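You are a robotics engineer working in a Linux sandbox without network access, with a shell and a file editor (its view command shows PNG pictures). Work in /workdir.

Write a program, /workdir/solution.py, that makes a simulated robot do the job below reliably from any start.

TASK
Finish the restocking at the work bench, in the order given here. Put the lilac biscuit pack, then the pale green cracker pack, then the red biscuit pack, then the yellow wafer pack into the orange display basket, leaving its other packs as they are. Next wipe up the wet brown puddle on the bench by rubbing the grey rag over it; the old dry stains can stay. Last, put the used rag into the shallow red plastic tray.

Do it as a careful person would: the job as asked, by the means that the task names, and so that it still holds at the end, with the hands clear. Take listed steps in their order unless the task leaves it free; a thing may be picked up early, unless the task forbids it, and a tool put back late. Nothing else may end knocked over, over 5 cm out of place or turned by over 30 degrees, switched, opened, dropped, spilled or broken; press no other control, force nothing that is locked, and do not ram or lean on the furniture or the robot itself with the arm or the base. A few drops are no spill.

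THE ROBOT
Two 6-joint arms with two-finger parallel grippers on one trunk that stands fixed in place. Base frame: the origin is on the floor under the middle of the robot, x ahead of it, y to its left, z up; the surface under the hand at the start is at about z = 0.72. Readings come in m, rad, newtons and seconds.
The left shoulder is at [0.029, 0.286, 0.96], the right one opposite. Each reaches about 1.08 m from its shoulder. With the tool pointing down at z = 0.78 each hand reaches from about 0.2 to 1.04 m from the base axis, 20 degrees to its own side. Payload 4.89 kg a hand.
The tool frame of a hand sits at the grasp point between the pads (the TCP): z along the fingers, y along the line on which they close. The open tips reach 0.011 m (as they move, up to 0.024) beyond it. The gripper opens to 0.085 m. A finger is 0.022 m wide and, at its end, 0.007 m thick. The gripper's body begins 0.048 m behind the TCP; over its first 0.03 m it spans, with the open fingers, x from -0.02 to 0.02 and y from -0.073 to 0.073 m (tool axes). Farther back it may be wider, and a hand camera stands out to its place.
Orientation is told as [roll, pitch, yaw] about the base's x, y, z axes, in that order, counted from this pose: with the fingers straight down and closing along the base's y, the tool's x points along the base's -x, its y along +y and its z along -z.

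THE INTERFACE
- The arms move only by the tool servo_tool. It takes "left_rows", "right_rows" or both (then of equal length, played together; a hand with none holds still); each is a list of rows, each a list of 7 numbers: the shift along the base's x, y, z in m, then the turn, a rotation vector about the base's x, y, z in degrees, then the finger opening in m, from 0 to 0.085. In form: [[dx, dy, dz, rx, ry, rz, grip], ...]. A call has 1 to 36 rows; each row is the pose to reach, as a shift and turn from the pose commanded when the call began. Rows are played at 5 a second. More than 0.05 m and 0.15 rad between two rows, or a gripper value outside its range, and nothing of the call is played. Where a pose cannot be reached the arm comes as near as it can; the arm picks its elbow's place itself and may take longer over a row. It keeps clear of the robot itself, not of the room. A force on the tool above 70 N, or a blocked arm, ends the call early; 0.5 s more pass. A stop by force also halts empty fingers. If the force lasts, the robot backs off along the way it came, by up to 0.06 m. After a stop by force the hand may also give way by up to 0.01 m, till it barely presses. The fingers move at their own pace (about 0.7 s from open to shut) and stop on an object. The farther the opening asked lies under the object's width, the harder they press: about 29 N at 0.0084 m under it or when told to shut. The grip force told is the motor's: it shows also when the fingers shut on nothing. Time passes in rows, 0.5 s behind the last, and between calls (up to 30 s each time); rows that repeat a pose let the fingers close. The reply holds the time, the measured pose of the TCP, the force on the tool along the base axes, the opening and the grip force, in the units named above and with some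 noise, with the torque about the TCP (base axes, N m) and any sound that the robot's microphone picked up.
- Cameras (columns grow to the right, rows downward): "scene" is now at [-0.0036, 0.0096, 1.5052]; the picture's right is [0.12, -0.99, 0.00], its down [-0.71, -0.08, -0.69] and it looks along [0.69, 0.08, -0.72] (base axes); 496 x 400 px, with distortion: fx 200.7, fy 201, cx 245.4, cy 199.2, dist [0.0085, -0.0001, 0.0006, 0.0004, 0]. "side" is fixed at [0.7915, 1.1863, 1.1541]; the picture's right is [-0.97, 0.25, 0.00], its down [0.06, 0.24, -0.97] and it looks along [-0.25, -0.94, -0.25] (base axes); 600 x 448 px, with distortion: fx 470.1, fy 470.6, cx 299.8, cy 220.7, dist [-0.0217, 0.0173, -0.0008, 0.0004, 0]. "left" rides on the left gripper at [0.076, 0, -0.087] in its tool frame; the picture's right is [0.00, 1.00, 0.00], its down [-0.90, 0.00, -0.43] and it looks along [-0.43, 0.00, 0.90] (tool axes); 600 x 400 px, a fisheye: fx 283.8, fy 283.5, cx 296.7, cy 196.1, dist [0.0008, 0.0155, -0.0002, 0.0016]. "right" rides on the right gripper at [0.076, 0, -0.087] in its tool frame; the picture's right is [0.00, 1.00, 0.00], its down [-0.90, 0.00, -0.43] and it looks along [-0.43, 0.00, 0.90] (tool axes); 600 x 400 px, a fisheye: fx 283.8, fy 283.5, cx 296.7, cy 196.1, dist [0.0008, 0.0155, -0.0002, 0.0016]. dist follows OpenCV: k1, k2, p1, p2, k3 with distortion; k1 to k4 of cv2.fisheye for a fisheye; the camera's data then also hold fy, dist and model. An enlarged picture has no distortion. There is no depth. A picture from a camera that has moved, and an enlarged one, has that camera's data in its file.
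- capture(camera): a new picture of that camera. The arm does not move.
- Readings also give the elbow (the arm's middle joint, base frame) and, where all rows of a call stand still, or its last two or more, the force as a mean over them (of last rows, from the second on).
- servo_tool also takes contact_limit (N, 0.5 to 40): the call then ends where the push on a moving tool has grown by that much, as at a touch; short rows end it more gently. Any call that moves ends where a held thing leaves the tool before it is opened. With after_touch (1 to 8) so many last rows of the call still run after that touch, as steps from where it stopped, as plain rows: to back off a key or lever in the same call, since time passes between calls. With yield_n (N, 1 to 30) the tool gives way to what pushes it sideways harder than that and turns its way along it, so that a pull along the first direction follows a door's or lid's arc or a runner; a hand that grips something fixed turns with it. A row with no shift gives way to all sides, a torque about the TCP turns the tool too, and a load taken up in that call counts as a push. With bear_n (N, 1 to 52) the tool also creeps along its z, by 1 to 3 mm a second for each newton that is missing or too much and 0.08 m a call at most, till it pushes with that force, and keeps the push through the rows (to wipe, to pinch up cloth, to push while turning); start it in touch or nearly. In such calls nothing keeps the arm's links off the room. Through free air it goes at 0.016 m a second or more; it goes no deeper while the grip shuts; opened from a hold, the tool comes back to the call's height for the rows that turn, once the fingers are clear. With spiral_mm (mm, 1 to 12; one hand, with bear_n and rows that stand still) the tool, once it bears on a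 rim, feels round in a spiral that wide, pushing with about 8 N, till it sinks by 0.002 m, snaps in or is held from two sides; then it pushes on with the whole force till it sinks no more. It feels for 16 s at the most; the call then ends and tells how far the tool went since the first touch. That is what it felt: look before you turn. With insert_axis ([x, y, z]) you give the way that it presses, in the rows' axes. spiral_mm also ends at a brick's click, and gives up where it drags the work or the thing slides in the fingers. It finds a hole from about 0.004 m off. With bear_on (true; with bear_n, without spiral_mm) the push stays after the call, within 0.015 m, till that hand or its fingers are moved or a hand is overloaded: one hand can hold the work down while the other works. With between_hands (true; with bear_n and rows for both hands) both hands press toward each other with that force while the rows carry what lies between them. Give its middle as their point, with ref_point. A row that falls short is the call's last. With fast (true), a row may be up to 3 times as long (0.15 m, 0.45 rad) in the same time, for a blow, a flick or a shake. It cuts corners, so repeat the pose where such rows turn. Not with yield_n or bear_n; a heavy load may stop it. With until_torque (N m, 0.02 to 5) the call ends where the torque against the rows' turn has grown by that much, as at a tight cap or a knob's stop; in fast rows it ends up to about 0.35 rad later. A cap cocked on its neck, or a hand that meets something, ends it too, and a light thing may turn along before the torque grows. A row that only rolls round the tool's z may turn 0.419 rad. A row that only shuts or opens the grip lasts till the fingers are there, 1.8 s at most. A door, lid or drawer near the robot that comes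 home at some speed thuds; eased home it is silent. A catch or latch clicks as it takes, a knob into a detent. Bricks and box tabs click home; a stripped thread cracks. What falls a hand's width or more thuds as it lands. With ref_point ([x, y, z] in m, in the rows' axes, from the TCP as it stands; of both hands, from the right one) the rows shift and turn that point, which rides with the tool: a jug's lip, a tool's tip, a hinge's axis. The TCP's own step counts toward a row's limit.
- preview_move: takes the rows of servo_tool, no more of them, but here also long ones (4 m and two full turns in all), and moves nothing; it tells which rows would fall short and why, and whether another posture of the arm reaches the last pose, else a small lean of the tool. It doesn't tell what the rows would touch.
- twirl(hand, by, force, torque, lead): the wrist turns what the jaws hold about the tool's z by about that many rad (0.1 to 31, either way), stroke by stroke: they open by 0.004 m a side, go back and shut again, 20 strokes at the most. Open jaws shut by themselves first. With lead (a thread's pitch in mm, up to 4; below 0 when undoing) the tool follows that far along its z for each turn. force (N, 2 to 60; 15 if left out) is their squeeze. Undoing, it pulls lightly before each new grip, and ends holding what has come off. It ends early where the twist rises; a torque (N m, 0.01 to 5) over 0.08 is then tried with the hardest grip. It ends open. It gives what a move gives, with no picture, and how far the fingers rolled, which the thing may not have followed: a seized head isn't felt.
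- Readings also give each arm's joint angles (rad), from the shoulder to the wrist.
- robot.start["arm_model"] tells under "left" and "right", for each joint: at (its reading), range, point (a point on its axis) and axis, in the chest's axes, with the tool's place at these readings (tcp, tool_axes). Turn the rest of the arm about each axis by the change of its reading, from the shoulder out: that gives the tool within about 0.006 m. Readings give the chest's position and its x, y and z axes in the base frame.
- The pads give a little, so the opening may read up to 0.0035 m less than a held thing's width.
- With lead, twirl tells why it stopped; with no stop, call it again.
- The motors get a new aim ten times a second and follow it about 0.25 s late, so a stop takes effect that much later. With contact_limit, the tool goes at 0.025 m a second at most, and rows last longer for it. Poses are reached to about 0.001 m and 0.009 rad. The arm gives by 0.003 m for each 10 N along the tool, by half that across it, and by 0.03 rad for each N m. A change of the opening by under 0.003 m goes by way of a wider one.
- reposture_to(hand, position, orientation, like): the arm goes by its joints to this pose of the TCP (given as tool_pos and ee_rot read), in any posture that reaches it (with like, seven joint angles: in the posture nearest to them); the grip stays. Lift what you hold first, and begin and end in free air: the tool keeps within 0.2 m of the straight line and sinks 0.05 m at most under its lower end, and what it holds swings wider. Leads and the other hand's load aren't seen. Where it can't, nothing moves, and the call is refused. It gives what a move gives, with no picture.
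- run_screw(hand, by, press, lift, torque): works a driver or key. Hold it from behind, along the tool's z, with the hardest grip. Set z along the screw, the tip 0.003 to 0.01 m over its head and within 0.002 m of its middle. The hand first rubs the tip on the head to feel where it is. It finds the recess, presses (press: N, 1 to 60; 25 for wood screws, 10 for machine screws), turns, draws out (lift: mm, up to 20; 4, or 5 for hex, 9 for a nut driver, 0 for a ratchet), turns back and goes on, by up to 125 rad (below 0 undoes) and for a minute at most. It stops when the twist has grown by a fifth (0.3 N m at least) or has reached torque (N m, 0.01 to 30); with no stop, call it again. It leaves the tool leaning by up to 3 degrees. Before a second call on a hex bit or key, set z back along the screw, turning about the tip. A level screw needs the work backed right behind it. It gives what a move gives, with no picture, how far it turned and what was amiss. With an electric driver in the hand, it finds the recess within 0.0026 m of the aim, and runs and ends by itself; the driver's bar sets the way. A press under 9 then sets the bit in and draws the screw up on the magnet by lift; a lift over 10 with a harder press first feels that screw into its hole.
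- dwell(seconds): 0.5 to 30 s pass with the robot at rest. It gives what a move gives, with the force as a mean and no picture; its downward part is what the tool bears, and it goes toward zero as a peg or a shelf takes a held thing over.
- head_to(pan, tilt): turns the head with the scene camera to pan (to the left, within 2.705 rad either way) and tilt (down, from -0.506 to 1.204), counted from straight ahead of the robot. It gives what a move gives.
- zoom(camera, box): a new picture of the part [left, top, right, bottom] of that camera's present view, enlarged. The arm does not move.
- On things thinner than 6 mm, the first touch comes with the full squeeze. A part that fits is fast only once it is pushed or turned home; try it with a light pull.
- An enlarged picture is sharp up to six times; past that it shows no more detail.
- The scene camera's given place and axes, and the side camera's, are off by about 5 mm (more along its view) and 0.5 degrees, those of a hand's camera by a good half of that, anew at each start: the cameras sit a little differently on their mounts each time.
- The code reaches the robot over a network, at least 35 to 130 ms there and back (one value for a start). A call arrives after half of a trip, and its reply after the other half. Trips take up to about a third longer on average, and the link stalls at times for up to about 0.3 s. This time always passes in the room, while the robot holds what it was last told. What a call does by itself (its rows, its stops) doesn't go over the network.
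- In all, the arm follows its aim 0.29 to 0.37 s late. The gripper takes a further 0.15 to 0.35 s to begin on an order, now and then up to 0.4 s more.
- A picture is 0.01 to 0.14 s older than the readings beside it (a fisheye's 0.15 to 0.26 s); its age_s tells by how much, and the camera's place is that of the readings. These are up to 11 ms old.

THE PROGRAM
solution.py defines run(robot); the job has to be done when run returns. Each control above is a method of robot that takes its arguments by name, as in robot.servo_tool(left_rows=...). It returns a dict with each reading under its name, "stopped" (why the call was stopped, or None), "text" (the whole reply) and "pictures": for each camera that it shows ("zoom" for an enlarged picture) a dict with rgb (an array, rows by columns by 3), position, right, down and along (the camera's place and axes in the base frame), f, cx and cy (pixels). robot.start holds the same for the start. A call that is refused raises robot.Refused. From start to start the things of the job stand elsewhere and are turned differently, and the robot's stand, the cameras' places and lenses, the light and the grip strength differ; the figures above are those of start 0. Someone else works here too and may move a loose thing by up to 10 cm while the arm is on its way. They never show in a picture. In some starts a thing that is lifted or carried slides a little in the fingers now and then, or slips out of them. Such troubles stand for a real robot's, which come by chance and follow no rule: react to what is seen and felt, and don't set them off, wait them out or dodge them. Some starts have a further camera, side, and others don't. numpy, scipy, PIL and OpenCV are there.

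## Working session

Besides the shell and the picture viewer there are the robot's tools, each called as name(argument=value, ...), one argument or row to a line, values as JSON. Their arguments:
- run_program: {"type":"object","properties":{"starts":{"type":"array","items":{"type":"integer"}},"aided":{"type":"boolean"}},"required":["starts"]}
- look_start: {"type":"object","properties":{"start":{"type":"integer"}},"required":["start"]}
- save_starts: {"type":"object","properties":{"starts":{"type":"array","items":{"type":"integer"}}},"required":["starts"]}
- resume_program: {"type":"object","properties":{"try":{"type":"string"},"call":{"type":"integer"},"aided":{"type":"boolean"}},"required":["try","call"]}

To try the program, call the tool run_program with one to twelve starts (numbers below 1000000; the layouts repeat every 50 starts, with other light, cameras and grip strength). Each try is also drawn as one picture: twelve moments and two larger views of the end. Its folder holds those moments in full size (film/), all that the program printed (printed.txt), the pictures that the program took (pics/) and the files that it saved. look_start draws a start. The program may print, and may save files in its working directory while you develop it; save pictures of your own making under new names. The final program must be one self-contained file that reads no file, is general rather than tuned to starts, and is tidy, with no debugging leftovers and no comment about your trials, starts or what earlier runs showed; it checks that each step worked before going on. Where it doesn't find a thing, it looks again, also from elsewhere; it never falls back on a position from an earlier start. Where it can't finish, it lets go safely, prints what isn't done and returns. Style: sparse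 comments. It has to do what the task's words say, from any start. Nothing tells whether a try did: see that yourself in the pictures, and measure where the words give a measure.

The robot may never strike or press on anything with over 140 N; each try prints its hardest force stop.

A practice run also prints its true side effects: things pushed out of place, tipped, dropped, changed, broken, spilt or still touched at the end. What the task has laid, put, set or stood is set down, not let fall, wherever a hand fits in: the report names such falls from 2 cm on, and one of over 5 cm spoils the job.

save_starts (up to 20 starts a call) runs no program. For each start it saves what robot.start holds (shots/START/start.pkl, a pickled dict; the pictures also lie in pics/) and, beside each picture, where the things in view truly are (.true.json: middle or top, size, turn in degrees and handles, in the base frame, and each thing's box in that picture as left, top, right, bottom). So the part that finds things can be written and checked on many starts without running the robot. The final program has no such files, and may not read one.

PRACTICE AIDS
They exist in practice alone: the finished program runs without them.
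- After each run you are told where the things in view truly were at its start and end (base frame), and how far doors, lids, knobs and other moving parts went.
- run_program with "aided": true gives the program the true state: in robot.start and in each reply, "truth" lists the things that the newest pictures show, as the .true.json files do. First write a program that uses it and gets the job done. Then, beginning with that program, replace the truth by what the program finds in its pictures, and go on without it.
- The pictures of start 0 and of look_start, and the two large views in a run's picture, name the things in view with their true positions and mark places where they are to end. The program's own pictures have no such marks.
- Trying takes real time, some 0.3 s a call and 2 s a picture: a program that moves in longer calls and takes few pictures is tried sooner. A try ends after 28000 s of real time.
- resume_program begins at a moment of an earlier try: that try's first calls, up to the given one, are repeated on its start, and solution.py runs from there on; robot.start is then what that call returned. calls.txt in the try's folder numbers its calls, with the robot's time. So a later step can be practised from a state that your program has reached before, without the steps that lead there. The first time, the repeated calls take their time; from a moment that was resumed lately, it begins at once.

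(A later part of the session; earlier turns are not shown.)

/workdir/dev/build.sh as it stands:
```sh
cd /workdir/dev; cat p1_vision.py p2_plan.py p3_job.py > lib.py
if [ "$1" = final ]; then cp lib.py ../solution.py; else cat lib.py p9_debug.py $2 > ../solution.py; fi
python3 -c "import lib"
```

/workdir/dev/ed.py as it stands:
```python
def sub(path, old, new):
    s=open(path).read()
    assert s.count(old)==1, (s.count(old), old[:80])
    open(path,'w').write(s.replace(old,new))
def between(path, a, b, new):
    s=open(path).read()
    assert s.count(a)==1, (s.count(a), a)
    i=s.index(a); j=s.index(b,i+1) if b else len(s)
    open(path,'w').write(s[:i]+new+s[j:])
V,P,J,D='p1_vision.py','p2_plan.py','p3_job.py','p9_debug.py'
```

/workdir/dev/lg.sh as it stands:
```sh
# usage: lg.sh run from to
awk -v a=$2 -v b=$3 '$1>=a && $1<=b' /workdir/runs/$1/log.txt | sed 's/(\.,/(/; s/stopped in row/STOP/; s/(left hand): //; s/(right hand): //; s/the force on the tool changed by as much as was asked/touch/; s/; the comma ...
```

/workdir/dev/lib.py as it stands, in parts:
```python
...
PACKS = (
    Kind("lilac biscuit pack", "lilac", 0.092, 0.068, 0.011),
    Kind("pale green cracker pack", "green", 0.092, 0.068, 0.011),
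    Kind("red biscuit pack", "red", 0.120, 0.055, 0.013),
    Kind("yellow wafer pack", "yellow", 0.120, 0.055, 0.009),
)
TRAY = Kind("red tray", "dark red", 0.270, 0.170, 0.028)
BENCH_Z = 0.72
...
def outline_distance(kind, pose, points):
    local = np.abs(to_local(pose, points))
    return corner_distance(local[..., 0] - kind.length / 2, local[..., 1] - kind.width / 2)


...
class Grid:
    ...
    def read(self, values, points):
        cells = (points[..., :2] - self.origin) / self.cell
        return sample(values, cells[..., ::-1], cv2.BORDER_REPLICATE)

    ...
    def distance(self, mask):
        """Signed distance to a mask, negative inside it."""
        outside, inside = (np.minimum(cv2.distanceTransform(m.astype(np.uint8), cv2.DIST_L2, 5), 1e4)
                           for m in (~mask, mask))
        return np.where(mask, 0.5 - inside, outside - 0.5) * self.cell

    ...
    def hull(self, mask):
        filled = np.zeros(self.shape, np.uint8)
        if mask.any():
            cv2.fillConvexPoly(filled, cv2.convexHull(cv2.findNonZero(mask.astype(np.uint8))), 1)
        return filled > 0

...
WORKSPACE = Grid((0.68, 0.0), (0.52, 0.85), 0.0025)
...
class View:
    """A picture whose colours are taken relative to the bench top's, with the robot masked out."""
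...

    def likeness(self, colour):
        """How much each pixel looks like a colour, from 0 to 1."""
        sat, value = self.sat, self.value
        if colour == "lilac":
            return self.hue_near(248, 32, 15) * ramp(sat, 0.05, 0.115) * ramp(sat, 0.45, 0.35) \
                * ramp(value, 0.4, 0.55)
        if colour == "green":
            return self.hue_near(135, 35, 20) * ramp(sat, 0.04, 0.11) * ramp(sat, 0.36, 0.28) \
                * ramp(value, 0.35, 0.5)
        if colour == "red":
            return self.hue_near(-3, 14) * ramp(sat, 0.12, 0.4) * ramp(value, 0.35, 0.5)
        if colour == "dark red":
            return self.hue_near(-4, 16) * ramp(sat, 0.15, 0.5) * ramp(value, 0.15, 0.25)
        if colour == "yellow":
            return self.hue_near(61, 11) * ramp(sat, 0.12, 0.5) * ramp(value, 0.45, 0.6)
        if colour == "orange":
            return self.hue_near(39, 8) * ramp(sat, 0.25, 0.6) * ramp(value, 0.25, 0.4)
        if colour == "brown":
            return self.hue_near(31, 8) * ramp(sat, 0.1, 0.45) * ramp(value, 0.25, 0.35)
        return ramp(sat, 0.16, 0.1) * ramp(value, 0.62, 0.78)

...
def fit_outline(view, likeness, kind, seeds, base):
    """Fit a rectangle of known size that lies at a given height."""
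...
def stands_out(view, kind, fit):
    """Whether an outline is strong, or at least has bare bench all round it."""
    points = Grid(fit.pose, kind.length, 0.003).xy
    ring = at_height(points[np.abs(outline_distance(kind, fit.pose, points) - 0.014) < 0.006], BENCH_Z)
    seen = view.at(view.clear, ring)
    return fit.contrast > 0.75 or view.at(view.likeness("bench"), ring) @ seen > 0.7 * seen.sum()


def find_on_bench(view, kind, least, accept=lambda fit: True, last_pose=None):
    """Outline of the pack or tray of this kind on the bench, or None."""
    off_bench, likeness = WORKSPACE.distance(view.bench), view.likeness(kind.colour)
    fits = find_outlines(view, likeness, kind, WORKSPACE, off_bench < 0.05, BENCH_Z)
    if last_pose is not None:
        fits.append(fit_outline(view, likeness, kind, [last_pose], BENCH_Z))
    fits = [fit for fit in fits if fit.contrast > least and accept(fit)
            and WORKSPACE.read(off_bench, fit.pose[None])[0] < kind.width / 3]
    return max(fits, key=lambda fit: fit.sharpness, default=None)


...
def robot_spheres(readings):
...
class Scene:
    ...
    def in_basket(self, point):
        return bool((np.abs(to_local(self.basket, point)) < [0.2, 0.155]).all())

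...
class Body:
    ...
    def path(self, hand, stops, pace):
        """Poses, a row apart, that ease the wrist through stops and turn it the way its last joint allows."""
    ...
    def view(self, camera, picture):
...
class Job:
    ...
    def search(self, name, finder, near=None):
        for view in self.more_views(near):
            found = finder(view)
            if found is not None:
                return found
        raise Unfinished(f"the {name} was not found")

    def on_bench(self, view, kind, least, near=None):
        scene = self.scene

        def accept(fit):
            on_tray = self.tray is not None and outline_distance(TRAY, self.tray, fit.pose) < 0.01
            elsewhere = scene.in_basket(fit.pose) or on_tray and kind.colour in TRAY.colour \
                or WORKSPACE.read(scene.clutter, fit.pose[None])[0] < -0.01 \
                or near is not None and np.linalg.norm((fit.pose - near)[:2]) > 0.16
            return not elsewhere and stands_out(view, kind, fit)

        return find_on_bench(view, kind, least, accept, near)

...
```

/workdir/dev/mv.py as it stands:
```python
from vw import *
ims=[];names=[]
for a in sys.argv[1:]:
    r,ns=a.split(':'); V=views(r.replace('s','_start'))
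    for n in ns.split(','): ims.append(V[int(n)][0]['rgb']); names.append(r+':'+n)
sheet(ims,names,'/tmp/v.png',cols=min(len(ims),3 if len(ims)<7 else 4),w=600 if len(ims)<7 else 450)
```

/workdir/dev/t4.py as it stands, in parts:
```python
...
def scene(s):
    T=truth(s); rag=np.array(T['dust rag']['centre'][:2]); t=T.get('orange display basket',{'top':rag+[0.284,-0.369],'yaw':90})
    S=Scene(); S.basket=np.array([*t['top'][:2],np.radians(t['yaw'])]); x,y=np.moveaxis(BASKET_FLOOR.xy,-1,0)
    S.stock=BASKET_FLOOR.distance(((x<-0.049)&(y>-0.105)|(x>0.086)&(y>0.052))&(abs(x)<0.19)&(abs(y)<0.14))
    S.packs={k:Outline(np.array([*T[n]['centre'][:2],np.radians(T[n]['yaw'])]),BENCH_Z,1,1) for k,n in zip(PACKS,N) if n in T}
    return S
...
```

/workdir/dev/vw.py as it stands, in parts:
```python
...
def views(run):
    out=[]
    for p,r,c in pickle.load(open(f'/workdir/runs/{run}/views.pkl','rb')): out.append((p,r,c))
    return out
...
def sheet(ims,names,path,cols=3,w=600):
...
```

```bash
cd /workdir/dev; for s in 56; do echo == $s; sh lg.sh 024_start$s 25 1500 150 | grep  "PUSHED\|slide_pack\|locate\|pick (\|lay (\|left the" | cut -c1-130; done
```

```text
== 56
  56.4 pick (lilac,P) -> (0.0000,0.0008)
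  90.3 PUSHED TO WALL lilac [ 0.80832475 -0.04738913  3.09679734]
  96.4 locate (lilac) -> ([0.803 -0.056 3.084],0.7200,0.9175,1.8689)
 130.2 slide_pack (lilac) -> True
 152.1 pick (lilac,P) -> (-0.3112,-0.0041)
 154.5   play left 19  [0.759 -0.046 0.959] [-0.002 -0.310 -0.128] err203 F [-1.2, -0.8, 2.0] w 0.0 23.1 STOP 10 the held thing le
 154.5 lay (lilac,P(-0.3112,-0.0041)) RAISED Lost()
 162.2 locate (lilac) -> ([0.753 -0.060 -0.075],0.7200,0.9083,1.9212)
 177.7 pick (lilac,P) -> (-0.2532,-0.0157)
 191.3 lay (lilac,P(-0.2532,-0.0157)) -> True
 220.9 pick (green,P) -> (0.0000,0.0021)
 256.5 PUSHED TO WALL green [ 0.79588952 -0.03242785  2.91310485]
 262.5 locate (green) -> ([0.790 -0.041 2.919],0.7200,0.8166,1.6238)
 298.9 slide_pack (green) -> True
 319.4 pick (green,P) -> None
 341.8 pick (green,P) -> (0.3005,0.0017)
 344.7   play left 28  [0.728 -0.041 0.962] [-0.007 0.299 -2.997] err97 F [0.4, 0.0, 0.2] w 0.0001 28.2 heard: thud STOP 12 the he
 344.7 lay (green,P(0.3005,0.0017)) RAISED Lost()
 354.6 locate (green) -> ([0.711 -0.089 2.889],0.7200,0.8688,1.7882)
 375.2 pick (green,P) -> (0.3136,0.0033)
 395.6 lay (green,P(0.3136,0.0033)) -> True
 427.4 locate (red) -> ([0.353 -0.380 0.427],0.7200,0.9136,1.7256)
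 442.0 pick (red,P) -> None
 469.2 locate (red) -> ([0.354 -0.380 0.443],0.7200,0.9126,1.7166)
 483.9 pick (red,P) -> None
 509.7 locate (red) -> ([0.353 -0.380 0.452],0.7200,0.9181,1.7374)
 523.4 pick (red,P) -> None
 549.3 locate (red) -> ([0.353 -0.381 0.436],0.7200,0.9140,1.7172)
 565.8 pick (red,P) -> None
 593.8 locate (red) -> ([0.354 -0.380 0.450],0.7200,0.9210,1.7615)
 607.3 pick (red,P) -> None
 634.2 locate (red) -> ([0.354 -0.381 0.434],0.7200,0.9128,1.7188)
 650.5 pick (red,P) -> None
 676.9 locate (red) -> ([0.353 -0.381 0.420],0.7200,0.9045,1.7141)
 691.6 pick (red,P) -> None
 717.5 locate (red) -> ([0.354 -0.380 0.436],0.7200,0.9125,1.7161)
 732.2 pick (red,P) -> None
 757.7 locate (red) -> ([0.353 -0.380 0.429],0.7200,0.9103,1.7393)
 774.8 pick (red,P) -> (0.1744,0.0113)
 779.1   play left 28  [0.588 -0.137 0.960] [0.052 0.175 -0.892] err312 F [-1.1, -0.1, 0.8] w 0.0 29.9 heard: thud STOP 20 the hel
 779.1 lay (red,P(0.1744,0.0113)) RAISED Lost()
 786.8 locate (red) -> ([0.480 -0.218 2.697],0.7200,0.9916,2.1327)
 806.2 pick (red,P) -> (0.2227,-0.0010)
 820.3 lay (red,P(0.2227,-0.0010)) -> True
 852.7 pick (yellow,P) -> (0.0000,0.0003)
 856.0   play right 22  [0.756 -0.177 0.963] [-0.005 0.002 0.241] err217 F [0.0, 0.5, 0.2] w 0.0001 29.2 heard: thud STOP 14 the h
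 862.9 locate (yellow) -> ([0.762 -0.345 0.799],0.7200,0.7719,1.5251)
 880.8 pick (yellow,P) -> (0.3700,0.0064)
 883.1   play right 19  [0.763 -0.329 0.952] [0.000 0.379 -2.370] err381 F [0.6, 1.0, 0.3] w 0.0001 29.9 STOP 9 the held thing lef
 883.1 lay (yellow,P(0.3700,0.0064)) RAISED Lost()
 894.7 locate (yellow) -> ([0.739 -0.347 0.379],0.7200,0.8906,2.4181)
 910.5 pick (yellow,P) -> (0.3987,-0.0012)
 914.4   play right 28  [0.760 -0.157 0.960] [-0.016 0.403 -0.658] err225 F [0.6, -0.4, 0.1] w 0.0002 28.0 heard: thud STOP 17 the
 914.4 lay (yellow,P(0.3987,-0.0012)) RAISED Lost()
 925.3 locate (yellow) -> ([0.736 -0.247 3.010],0.7200,0.9187,2.5204)
 947.6 pick (yellow,P) -> None
 963.4 locate (yellow) -> ([0.736 -0.247 3.012],0.7200,0.9206,2.5226)
 986.2 pick (yellow,P) -> (-0.2657,-0.0255)
1000.8 lay (yellow,P(-0.2657,-0.0255)) -> True
```

```bash
cd /workdir/dev; sh lg.sh 024_start56 0 30 150 | grep "red,"; sh lg.sh 024_start56 420 490 170; sh lg.sh 024_start56 490 780 170 | grep find_on;  sh lg.sh 024_start56 915 990 170 | grep find_on
```

```text
  19.1 find_on_bench (V0,dark red,0.5500) -> ([0.412 0.506 0.203],0.7200,0.7445,1.4265)
  19.1 find_on_bench (V0,dark red,0.6000) -> ([0.412 0.506 0.203],0.7200,0.7445,1.4265)
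  19.1 find_on_bench (V0,red,0.7500,.,None) -> ([0.353 -0.381 0.411],0.7200,0.9260,1.7224)
 420.2   play left 7  [0.892 0.071 1.044] [0.000 0.197 -3.062] err1 F [-0.3, -0.4, 0.0] w 0.0753 0.1
 420.2 refine_basket (V33,[1.011 0.020 1.573]) -> ([1.011 0.020 1.576],0.8877)
 420.2 find_in_basket (V33,red,[1.011 0.020 1.576]) -> None
 425.6   play left 22  [0.496 0.241 1.067] [0.007 0.159 -0.384] err1 F [-0.3, -0.5, 0.7] w 0.0756 0.0
 427.4   play left 6  [0.451 0.250 1.070] [0.000 0.148 -0.005] err1 F [0.1, 0.2, 0.4] w 0.0756 0.1
 427.4 find_on_bench (V34,red,0.4500,.,None) -> ([0.353 -0.380 0.427],0.7200,0.9136,1.7256)
 427.4 locate (red) -> ([0.353 -0.380 0.427],0.7200,0.9136,1.7256)
 427.4 plan (left,red) -> Plan(left lean13 sh1 spot[0.024 0.050 2.020] rpy[0.070 0.277 -2.672] place[0.955 0.043 0.775] clr21 sc1)
 427.4 plan (right,red) -> Plan(right lean28 sh-0 spot[0.028 0.050 2.284] rpy[0.014 0.430 -2.416] place[0.955 0.042 0.775] clr15 sc-4)
 438.6   play left 25  [0.357 -0.378 0.798] [0.000 0.227 0.433] err1 F [-0.8, -0.3, 0.7] w 0.0775 0.0
 438.6 find_on_bench (V35,red,0.4500,.,[0.353 -0.380 0.427]) -> ([0.348 -0.381 0.428],0.7200,0.9799,2.6728)
 440.4   play left 4  [0.353 -0.380 0.764] [-0.005 0.218 0.424] err1 F [0.1, -0.9, 0.4] w 0.0775 0.1
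 442.0   play left 5 {'contact_limit': 4} [0.352 -0.380 0.744] [-0.005 0.218 0.424] err1 F [0.8, -0.9, -0.1] w 0.0775 0.0
 442.0 find_on_bench (V36,red,0.4500,.,[0.348 -0.381 0.428]) -> None
 442.0 pick (red,P) -> None
 445.5   play left 12  [0.352 -0.380 0.943] [-0.005 0.218 0.424] err1 F [-1.0, 0.0, -0.7] w 0.0775 0.0
 451.9   play left 29  [0.469 0.560 1.071] [0.000 0.002 0.003] err1 F [-0.6, 0.3, -0.4] w 0.0775 0.1
 452.9 find_on_bench (V37,red,0.4500,.,None) -> None
 459.2   play left 22  [0.817 0.168 1.048] [0.003 0.168 -2.581] err1 F [-0.6, 0.0, -0.2] w 0.0775 0.1
 462.1   play left 7  [0.891 0.070 1.045] [-0.003 0.202 -3.063] err1 F [-0.6, -0.2, 0.4] w 0.0775 0.1
 462.1 refine_basket (V38,[1.011 0.020 1.576]) -> ([1.011 0.019 1.573],0.8948)
 462.1 find_in_basket (V38,red,[1.011 0.019 1.573]) -> None
 467.4   play left 22  [0.497 0.241 1.065] [0.001 0.150 -0.386] err2 F [-1.0, 0.7, 0.1] w 0.0775 0.0
 469.2   play left 6  [0.450 0.250 1.071] [0.003 0.152 -0.004] err1 F [0.3, -0.7, -0.1] w 0.0775 0.0
 469.2 find_on_bench (V39,red,0.4500,.,None) -> ([0.354 -0.380 0.443],0.7200,0.9126,1.7166)
 469.2 locate (red) -> ([0.354 -0.380 0.443],0.7200,0.9126,1.7166)
 469.2 plan (left,red) -> Plan(left lean17 sh0 spot[0.025 0.048 1.756] rpy[0.011 0.313 -2.951] place[0.957 0.043 0.773] clr17 sc1)
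 469.2 plan (right,red) -> Plan(right lean-23 sh-4 spot[0.034 0.040 -0.622] rpy[-0.175 -0.411 1.018] place[0.961 0.045 0.777] clr14 sc-7)
 480.4   play left 25  [0.358 -0.377 0.799] [-0.006 0.300 0.447] err1 F [0.0, 0.0, 0.3] w 0.0775 0.2
 480.4 find_on_bench (V40,red,0.4500,.,[0.354 -0.380 0.443]) -> ([0.348 -0.381 0.433],0.7200,0.9809,2.6684)
 482.3   play left 4  [0.353 -0.379 0.764] [0.004 0.297 0.433] err0 F [0.0, 0.2, 0.1] w 0.0775 0.0
 483.9   play left 5 {'contact_limit': 4} [0.353 -0.379 0.744] [0.004 0.297 0.433] err0 F [-0.7, 0.3, -0.6] w 0.0775 0.0
 483.9 find_on_bench (V41,red,0.4500,.,[0.348 -0.381 0.433]) -> None
 483.9 pick (red,P) -> None
 487.5   play left 12  [0.353 -0.378 0.943] [0.004 0.297 0.433] err1 F [0.0, -0.4, 0.2] w 0.0775 0.1
 494.9 find_on_bench (V42,red,0.4500,.,None) -> None
 509.7 find_on_bench (V44,red,0.4500,.,None) -> ([0.353 -0.380 0.452],0.7200,0.9181,1.7374)
 519.9 find_on_bench (V45,red,0.4500,.,[0.353 -0.380 0.452]) -> ([0.348 -0.381 0.434],0.7200,0.9778,2.6699)
 523.4 find_on_bench (V46,red,0.4500,.,[0.348 -0.381 0.434]) -> None
 534.2 find_on_bench (V47,red,0.4500,.,None) -> None
 549.3 find_on_bench (V49,red,0.4500,.,None) -> ([0.353 -0.381 0.436],0.7200,0.9140,1.7172)
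 562.5 find_on_bench (V50,red,0.4500,.,[0.353 -0.381 0.436]) -> ([0.351 -0.379 0.425],0.7200,0.9781,2.7192)
 565.8 find_on_bench (V51,red,0.4500,.,[0.351 -0.379 0.425]) -> None
 577.4 find_on_bench (V52,red,0.4500,.,None) -> None
 593.8 find_on_bench (V54,red,0.4500,.,None) -> ([0.354 -0.380 0.450],0.7200,0.9210,1.7615)
 603.8 find_on_bench (V55,red,0.4500,.,[0.354 -0.380 0.450]) -> ([0.348 -0.381 0.436],0.7200,0.9674,2.6517)
 607.3 find_on_bench (V56,red,0.4500,.,[0.348 -0.381 0.436]) -> None
 617.8 find_on_bench (V57,red,0.4500,.,None) -> None
 634.2 find_on_bench (V59,red,0.4500,.,None) -> ([0.354 -0.381 0.434],0.7200,0.9128,1.7188)
 647.1 find_on_bench (V60,red,0.4500,.,[0.354 -0.381 0.434]) -> ([0.352 -0.379 0.425],0.7200,0.9719,2.8062)
 650.5 find_on_bench (V61,red,0.4500,.,[0.352 -0.379 0.425]) -> None
 662.1 find_on_bench (V62,red,0.4500,.,None) -> None
 676.9 find_on_bench (V64,red,0.4500,.,None) -> ([0.353 -0.381 0.420],0.7200,0.9045,1.7141)
 688.2 find_on_bench (V65,red,0.4500,.,[0.353 -0.381 0.420]) -> ([0.348 -0.381 0.435],0.7200,0.9536,2.6582)
 691.6 find_on_bench (V66,red,0.4500,.,[0.348 -0.381 0.435]) -> None
 702.7 find_on_bench (V67,red,0.4500,.,None) -> None
 717.5 find_on_bench (V69,red,0.4500,.,None) -> ([0.354 -0.380 0.436],0.7200,0.9125,1.7161)
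 728.6 find_on_bench (V70,red,0.4500,.,[0.354 -0.380 0.436]) -> ([0.348 -0.381 0.430],0.7200,0.9661,2.6479)
 732.2 find_on_bench (V71,red,0.4500,.,[0.348 -0.381 0.430]) -> None
 742.9 find_on_bench (V72,red,0.4500,.,None) -> None
 757.7 find_on_bench (V74,red,0.4500,.,None) -> ([0.353 -0.380 0.429],0.7200,0.9103,1.7393)
 768.8 find_on_bench (V75,red,0.4500,.,[0.353 -0.380 0.429]) -> ([0.347 -0.382 0.433],0.7200,0.9402,2.5373)
 772.3 find_on_bench (V76,red,0.4500,.,[0.347 -0.382 0.433]) -> ([0.346 -0.382 0.437],0.7200,0.8138,2.2644)
 921.5 find_on_bench (V91,yellow,0.4500,.,None) -> ([0.735 -0.255 3.015],0.7200,0.6536,1.4565)
 925.3 find_on_bench (V92,yellow,0.6800,.,[0.735 -0.255 3.015]) -> ([0.736 -0.247 3.010],0.7200,0.9187,2.5204)
 944.3 find_on_bench (V93,yellow,0.4500,.,[0.736 -0.247 3.010]) -> ([0.736 -0.246 3.019],0.7200,0.9997,2.6449)
 947.6 find_on_bench (V94,yellow,0.4500,.,[0.736 -0.246 3.019]) -> None
 959.5 find_on_bench (V95,yellow,0.4500,.,None) -> ([0.735 -0.256 3.017],0.7200,0.6543,1.4650)
 963.4 find_on_bench (V96,yellow,0.6800,.,[0.735 -0.256 3.017]) -> ([0.736 -0.247 3.012],0.7200,0.9206,2.5226)
 980.3 find_on_bench (V97,yellow,0.4500,.,[0.736 -0.247 3.012]) -> ([0.740 -0.247 3.019],0.7200,0.7323,2.0420)
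 983.5 find_on_bench (V98,yellow,0.4500,.,[0.740 -0.247 3.019]) -> ([0.742 -0.248 3.017],0.7200,0.6948,2.0068)
```

```bash
cd /workdir/dev; python3 - <<'E'
from vw import *
raw=views('024_start56'); W={}; bench=False; out={}
for n,(p,r,c) in enumerate(raw):
    if n<5 or n in (35,36,37,41,93,94):
        v=View(dict(p),robot_spheres(r),W.get(c),bench); W.setdefault(c,v.white); out[n]=v
    if n==4: bench=WORKSPACE.hull(np.any([x.bare for x in out.values()],0))
ims=[];names=[]
for n,k,pose in ((35,2,[0.348,-0.381,0.428]),(36,2,[0.348,-0.381,0.428]),(37,2,[0.348,-0.381,0.428]),(41,2,[0.348,-0.381,0.428]),(93,3,[0.736,-0.246,3.019]),(94,3,[0.736,-0.246,3.019])):
    v=out[n]; k=PACKS[k]; f=fit_outline(v,v.likeness(k.colour),k,[pose],BENCH_Z)
    print(n,f,stands_out(v,k,f),WORKSPACE.read(WORKSPACE.distance(v.bench),f.pose[None]))
    ims.append((v.picture['rgb']*np.where(v.clear[...,None],1,[1,0.5,1])+np.where(v.clear[...,None],0,[0,70,0])).astype(np.uint8)); names.append(n)
sheet(ims,names,'/tmp/v.png')
E
```

```text
35 Outline(pose=array([ 0.348     , -0.38125059,  0.42672425]), base=0.72, contrast=np.float32(0.9808545), sharpness=2.678140163421631) True [-0.05171875]
36 Outline(pose=array([ 0.34868062, -0.38176191,  0.427645  ]), base=0.72, contrast=np.float32(0.49533662), sharpness=1.3296698331832886) False [-0.03612753]
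37 Outline(pose=array([ 0.3442375, -0.3899875,  0.450455 ]), base=0.72, contrast=np.float32(0.7013661), sharpness=1.3684699535369873) False [-0.03327882]
41 Outline(pose=array([ 0.34754437, -0.38079497,  0.42964025]), base=0.72, contrast=np.float32(0.52557087), sharpness=1.3422080278396606) False [-0.03669942]
93 Outline(pose=array([ 0.73645562, -0.24620503,  3.019     ]), base=0.72, contrast=np.float32(0.99979395), sharpness=2.6423535346984863) True [-0.05669089]
94 Outline(pose=array([ 0.73883247, -0.2470125 ,  3.01735975]), base=0.72, contrast=np.float32(0.7166942), sharpness=2.2496747970581055) False [-0.03766922]
```

View /tmp/v.png

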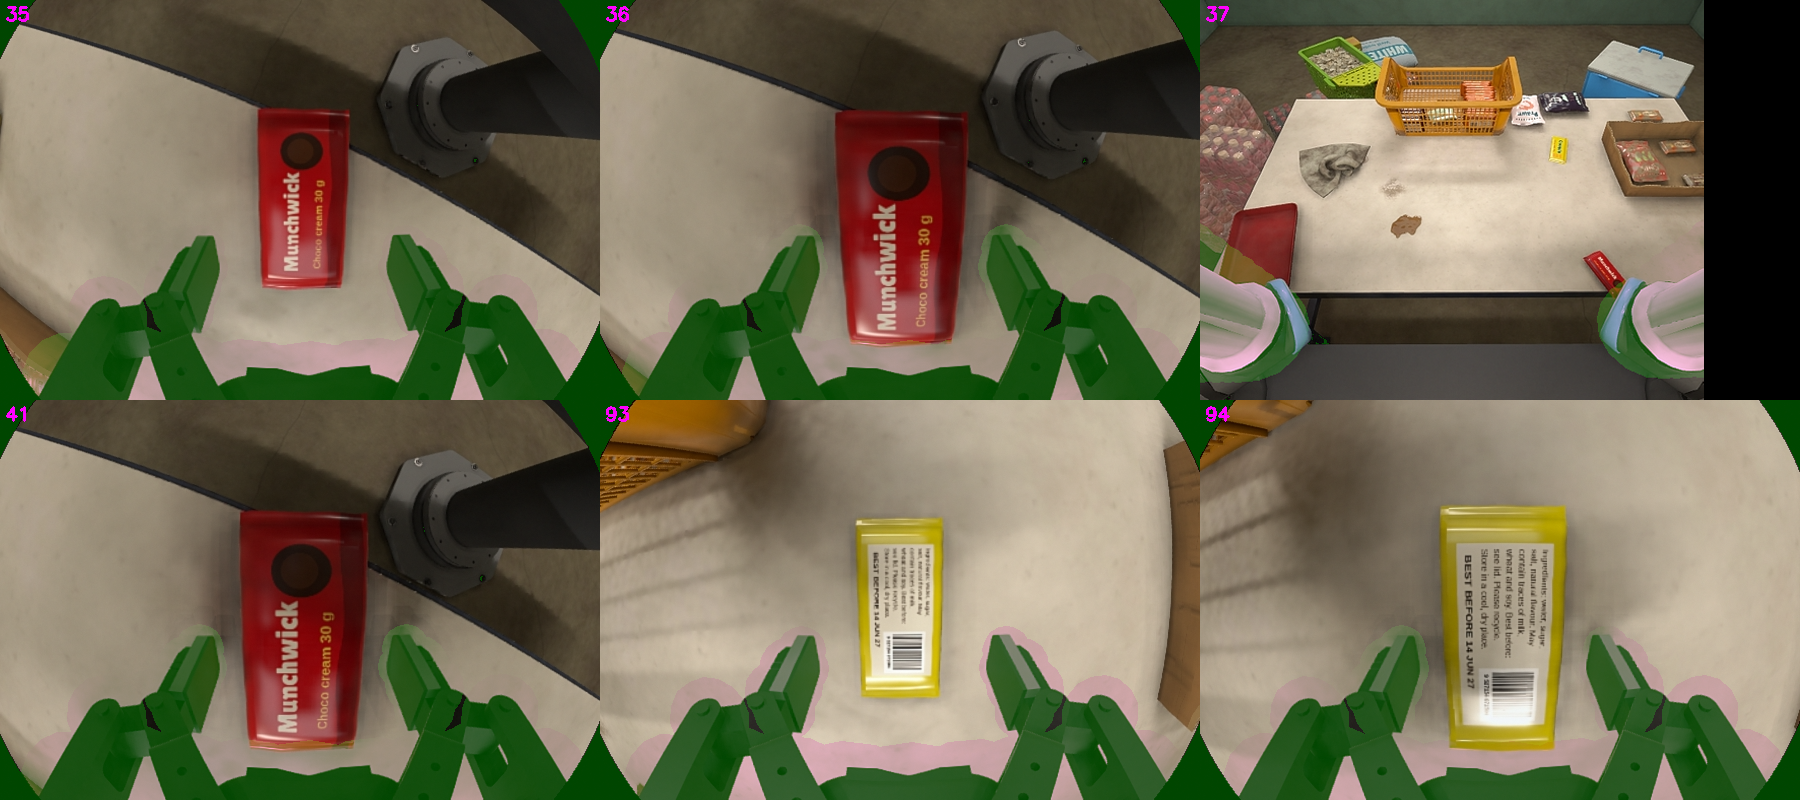

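```bash
cd /workdir/dev; python3 - <<'E'
import glob,re,numpy as np
R={}
for f in sorted(glob.glob('../runs/0[12]*/log.txt')):
    L=open(f).read().split('\n')
    for a,b in zip(L,L[1:]):
        if "'contact_limit': 4" in a and 'find_on_bench' in b:
            m=re.search(r'\((V\d+),(\w+),.*-> (.*)',b); c=0 if m[3]=='None' else float(m[3].split(',')[2].strip(')'))
            R.setdefault(m[2],[]).append((c,f.split('/')[2],m[1]))
for k,v in R.items():
    v.sort(); print(k,len(v),np.percentile([x[0] for x in v],[5,25,50]).round(2)); print('   ',[x for x in v[:16] if x[0]<0.8])
E
```

```text
lilac 98 [0.76 0.93 0.96]
    [(0, '013_start38', 'V10'), (0.625, '012_start2', 'V7'), (0.645, '023_start35', 'V7'), (0.6659, '023_start38', 'V8'), (0.7093, '013_start38', 'V13'), (0.7725, '021_start88', 'V11')]
green 113 [0.73 0.89 0.96]
    [(0, '020_start69', 'V11'), (0.7076, '022_start38', 'V76'), (0.7158, '022_start38', 'V27'), (0.7175, '023_start34', 'V21'), (0.7182, '022_start38', 'V71'), (0.7274, '022_start38', 'V32'), (0.7295, '022_start38', 'V42'), (0.733, '022_start38', 'V66'), (0.7382, '022_start38', 'V52'), (0.7386, '022_start38', 'V81'), (0.7402, '022_start38', 'V37'), (0.7417, '022_start38', 'V57'), (0.7492, '015_start27', 'V11'), (0.775, '024_start56', 'V19')]
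red 96 [0.   0.79 0.89]
    [(0, '024_start13', 'V29'), (0, '024_start13', 'V32'), (0, '024_start56', 'V36'), (0, '024_start56', 'V41'), (0, '024_start56', 'V46'), (0, '024_start56', 'V51'), (0, '024_start56', 'V56'), (0, '024_start56', 'V61'), (0, '024_start56', 'V66'), (0, '024_start56', 'V71'), (0.4859, '012_start35', 'V36'), (0.5809, '020_start36', 'V15'), (0.6477, '015_start24', 'V21'), (0.7114, '024_start13', 'V35'), (0.7276, '015_start22', 'V15'), (0.728, '015_start9', 'V17')]
yellow 89 [0.74 0.81 0.85]
    [(0, '024_start56', 'V94'), (0.5092, '015_start20', 'V19'), (0.6948, '024_start56', 'V98'), (0.7244, '015_start23', 'V19'), (0.7414, '010_start7', 'V19'), (0.75, '023_start35', 'V33'), (0.7501, '012_start12', 'V23'), (0.7516, '012_start11', 'V32'), (0.7586, '021_start88', 'V23'), (0.7674, '015_start22', 'V19'), (0.7741, '013_start11', 'V34'), (0.7833, '015_start21', 'V19'), (0.7855, '013_start18', 'V27'), (0.7889, '010_start9', 'V24'), (0.7938, '023_start38', 'V37'), (0.7956, '024_start56', 'V90')]
```

```bash
cd /workdir/dev; python3 mv.py 024s13:29,32 013s38:10 020s69:11 012s35:36 020s36:15 015s20:19 012s2:7 023s35:7
```

```text
(no output)
```

View /tmp/v.png

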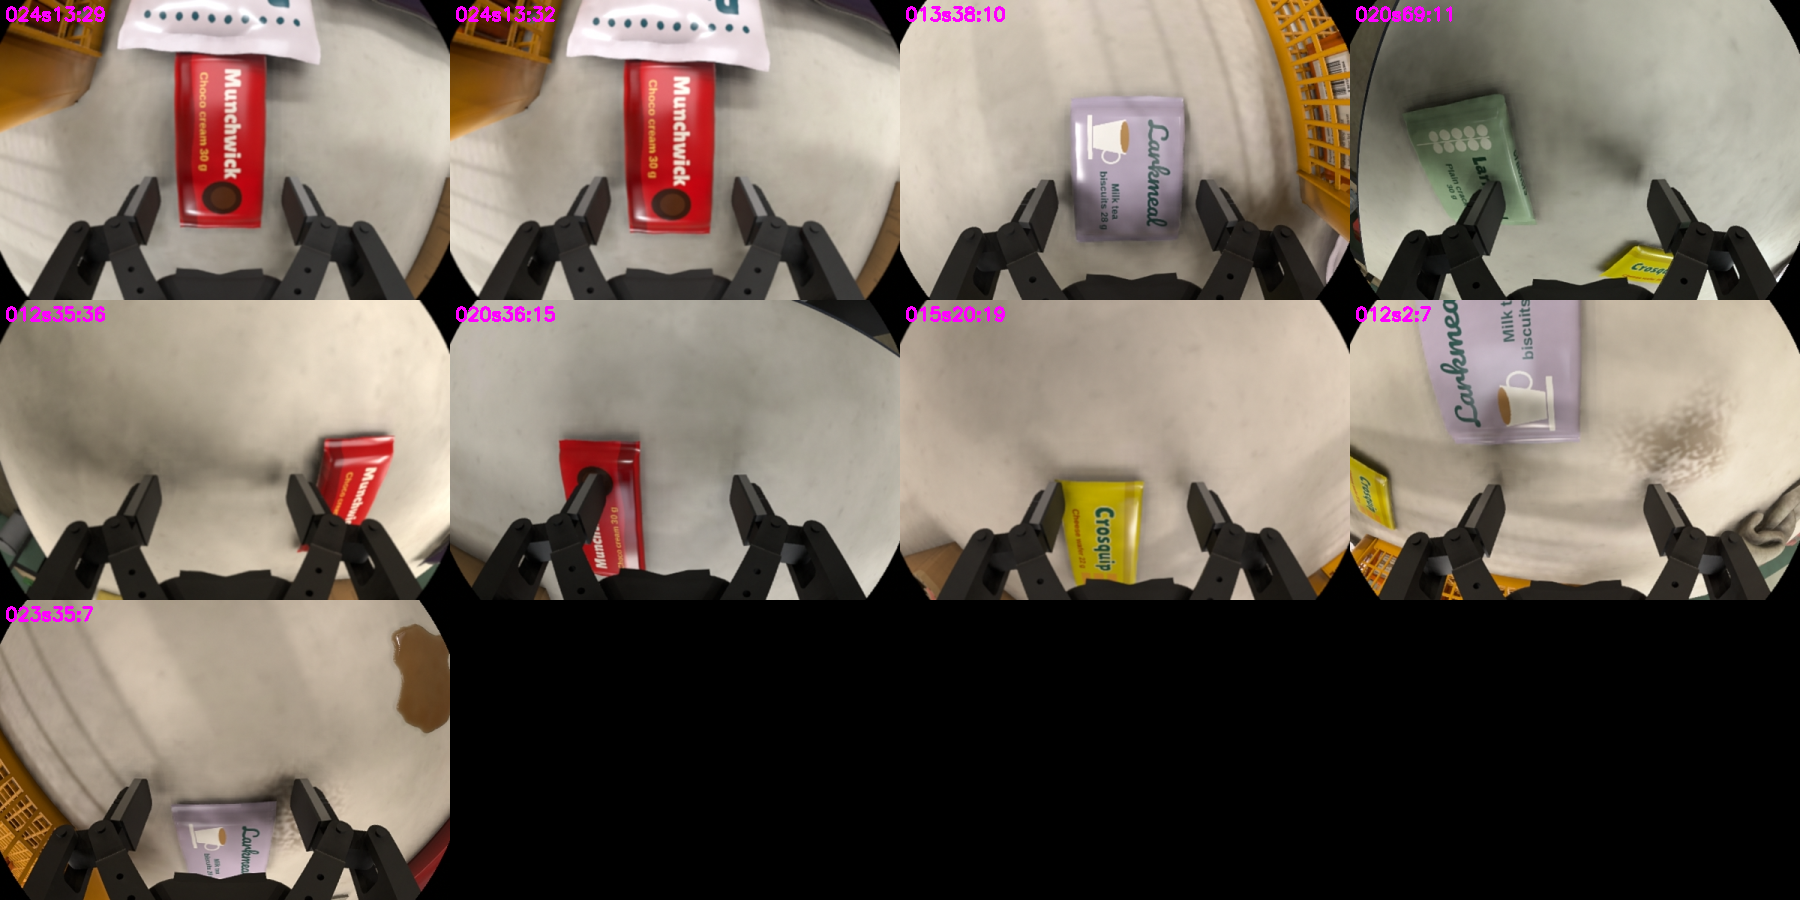

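```bash
cd /workdir/dev; cat > t13.py <<'E'
from vw import *
import glob,re,os
R={}
for f in sorted(glob.glob('../runs/0[12]*/log.txt')):
    L=open(f).read().split('\n'); want={}; last={}
    if not os.path.exists(f.replace('log.txt','views.pkl')): continue
    for a,b in zip(L,L[1:]):
        m=re.search(r'find_on_bench \(V(\d+),(\w+),.*-> (.*)',b)
        if not m: continue
        if "'contact_limit': 4" in a and m[2] in last: want[int(m[1])]=(m[2],last[m[2]])
        if m[3]!='None': last[m[2]]=np.array(m[3][2:].split(']')[0].split(),float)
    if not want: continue
    run=f.split('/')[2]; W={}
    for n,(p,r,c) in enumerate(views(run)):
        if n<2 or n in want:
            v=View(dict(p),robot_spheres(r),W.get(c)); W.setdefault(c,v.white)
        if n in want:
            k=[k for k in PACKS if k.colour==want[n][0]][0]; row=[]; v0=v.value
            for g in (1,1.4,2):
                v.value=v0*g; o=fit_outline(v,v.likeness(k.colour),k,[want[n][1]],BENCH_Z); row+=[round(float(o.contrast),2),round(1000*float(np.linalg.norm((o.pose-want[n][1])[:2])),1)]
            R.setdefault(k.colour,[]).append((row,run,n))
for k,v in R.items():
    v.sort(); a=np.array([x[0] for x in v]); ok=a[:,1]<8
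    print(k,len(v),'min',a[ok].min(0)[::2],'p10',np.percentile(a[ok],10,axis=0)[::2],'shift',a[ok].mean(0)[1::2].round(2))
    for x in v:
        if min(x[0][::2])<0.68: print('    ',x)
E
timeout 570 python3 t13.py
```

```text
lilac 98 min [0.7  0.87 0.87] p10 [0.9  0.95 0.95] shift [0.77 0.79 0.79]
     ([0.04, 18.9, 0.04, 18.9, 0.04, 18.9], '023_start32', 7)
     ([0.15, 17.1, 0.15, 17.1, 0.15, 17.1], '012_start2', 7)
     ([0.28, 19.1, 0.28, 19.2, 0.27, 19.5], '024_start21', 7)
     ([0.29, 24.7, 0.32, 22.6, 0.34, 23.1], '023_start38', 8)
     ([0.31, 32.3, 0.21, 14.1, 0.21, 13.8], '012_start13', 7)
     ([0.33, 24.0, 0.34, 23.7, 0.34, 23.7], '023_start35', 7)
     ([0.35, 30.8, 0.36, 30.8, 0.36, 30.8], '015_start25', 7)
green 113 min [0.72 0.73 0.73] p10 [0.768 0.831 0.831] shift [1.32 1.32 1.32]
     ([0.06, 14.9, 0.16, 21.8, 0.14, 21.8], '024_start56', 24)
     ([0.09, 12.8, 0.09, 12.8, 0.09, 12.8], '015_start27', 11)
     ([0.2, 17.3, 0.24, 21.0, 0.2, 22.1], '020_start69', 11)
red 96 min [0.46 0.69 0.73] p10 [0.702 0.758 0.82 ] shift [0.81 0.99 1.  ]
     ([0.0, 37.9, 0.0, 37.9, 0.0, 37.9], '012_start35', 36)
     ([0.12, 20.7, 0.12, 20.7, 0.12, 20.7], '020_start36', 15)
     ([0.46, 0.4, 0.69, 0.5, 0.82, 0.3], '024_start56', 46)
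     ([0.5, 1.0, 0.74, 2.0, 0.81, 1.3], '024_start56', 36)
     ([0.51, 0.5, 0.74, 0.4, 0.83, 0.3], '024_start56', 66)
     ([0.51, 1.2, 0.83, 0.8, 0.96, 0.6], '024_start56', 76)
     ([0.52, 0.8, 0.75, 0.5, 0.83, 0.2], '024_start56', 71)
     ([0.53, 0.5, 0.71, 0.8, 0.82, 0.2], '024_start56', 41)
     ([0.56, 0.3, 0.73, 0.6, 0.82, 0.5], '024_start56', 56)
     ([0.67, 2.4, 0.73, 7.9, 0.74, 7.9], '024_start56', 51)
     ([0.67, 8.0, 0.68, 1.9, 0.7, 8.0], '015_start24', 21)
yellow 89 min [0.7  0.72 0.72] p10 [0.78 0.78 0.78] shift [1.5  1.51 1.52]
     ([0.22, 24.3, 0.22, 24.3, 0.2, 22.5], '015_start20', 19)
```

```bash
cd /workdir/dev; python3 - <<'E'
from ed import *
sub(V,'''    def likeness(self, colour):
        """How much each pixel looks like a colour, from 0 to 1."""
        sat, value = self.sat, self.value
''','''    def likeness(self, colour, in_shade=False):
        """How much each pixel looks like a colour, from 0 to 1."""
        sat, value = self.sat, self.value * (2 if in_shade else 1)
''')
sub(V,"    off_bench, likeness = WORKSPACE.distance(view.bench), view.likeness(kind.colour)\n","    off_bench = WORKSPACE.distance(view.bench)\n    likeness = view.likeness(kind.colour, in_shade=last_pose is not None)\n")
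between(J,"            on_tray = self.tray is not None","        return find_on_bench(view, kind, least, accept, near)",'''            moved = 0.1 if near is None else np.linalg.norm((fit.pose - near)[:2])
            on_tray = self.tray is not None and outline_distance(TRAY, self.tray, fit.pose) < 0.01
            elsewhere = moved > 0.16 or scene.in_basket(fit.pose) or on_tray and kind.colour in TRAY.colour \\
                or WORKSPACE.read(scene.clutter, fit.pose[None])[0] < -0.01
            return not elsewhere and (moved < 0.01 or stands_out(view, kind, fit))

''')
E
sh build.sh
```

```text
(no output)
```

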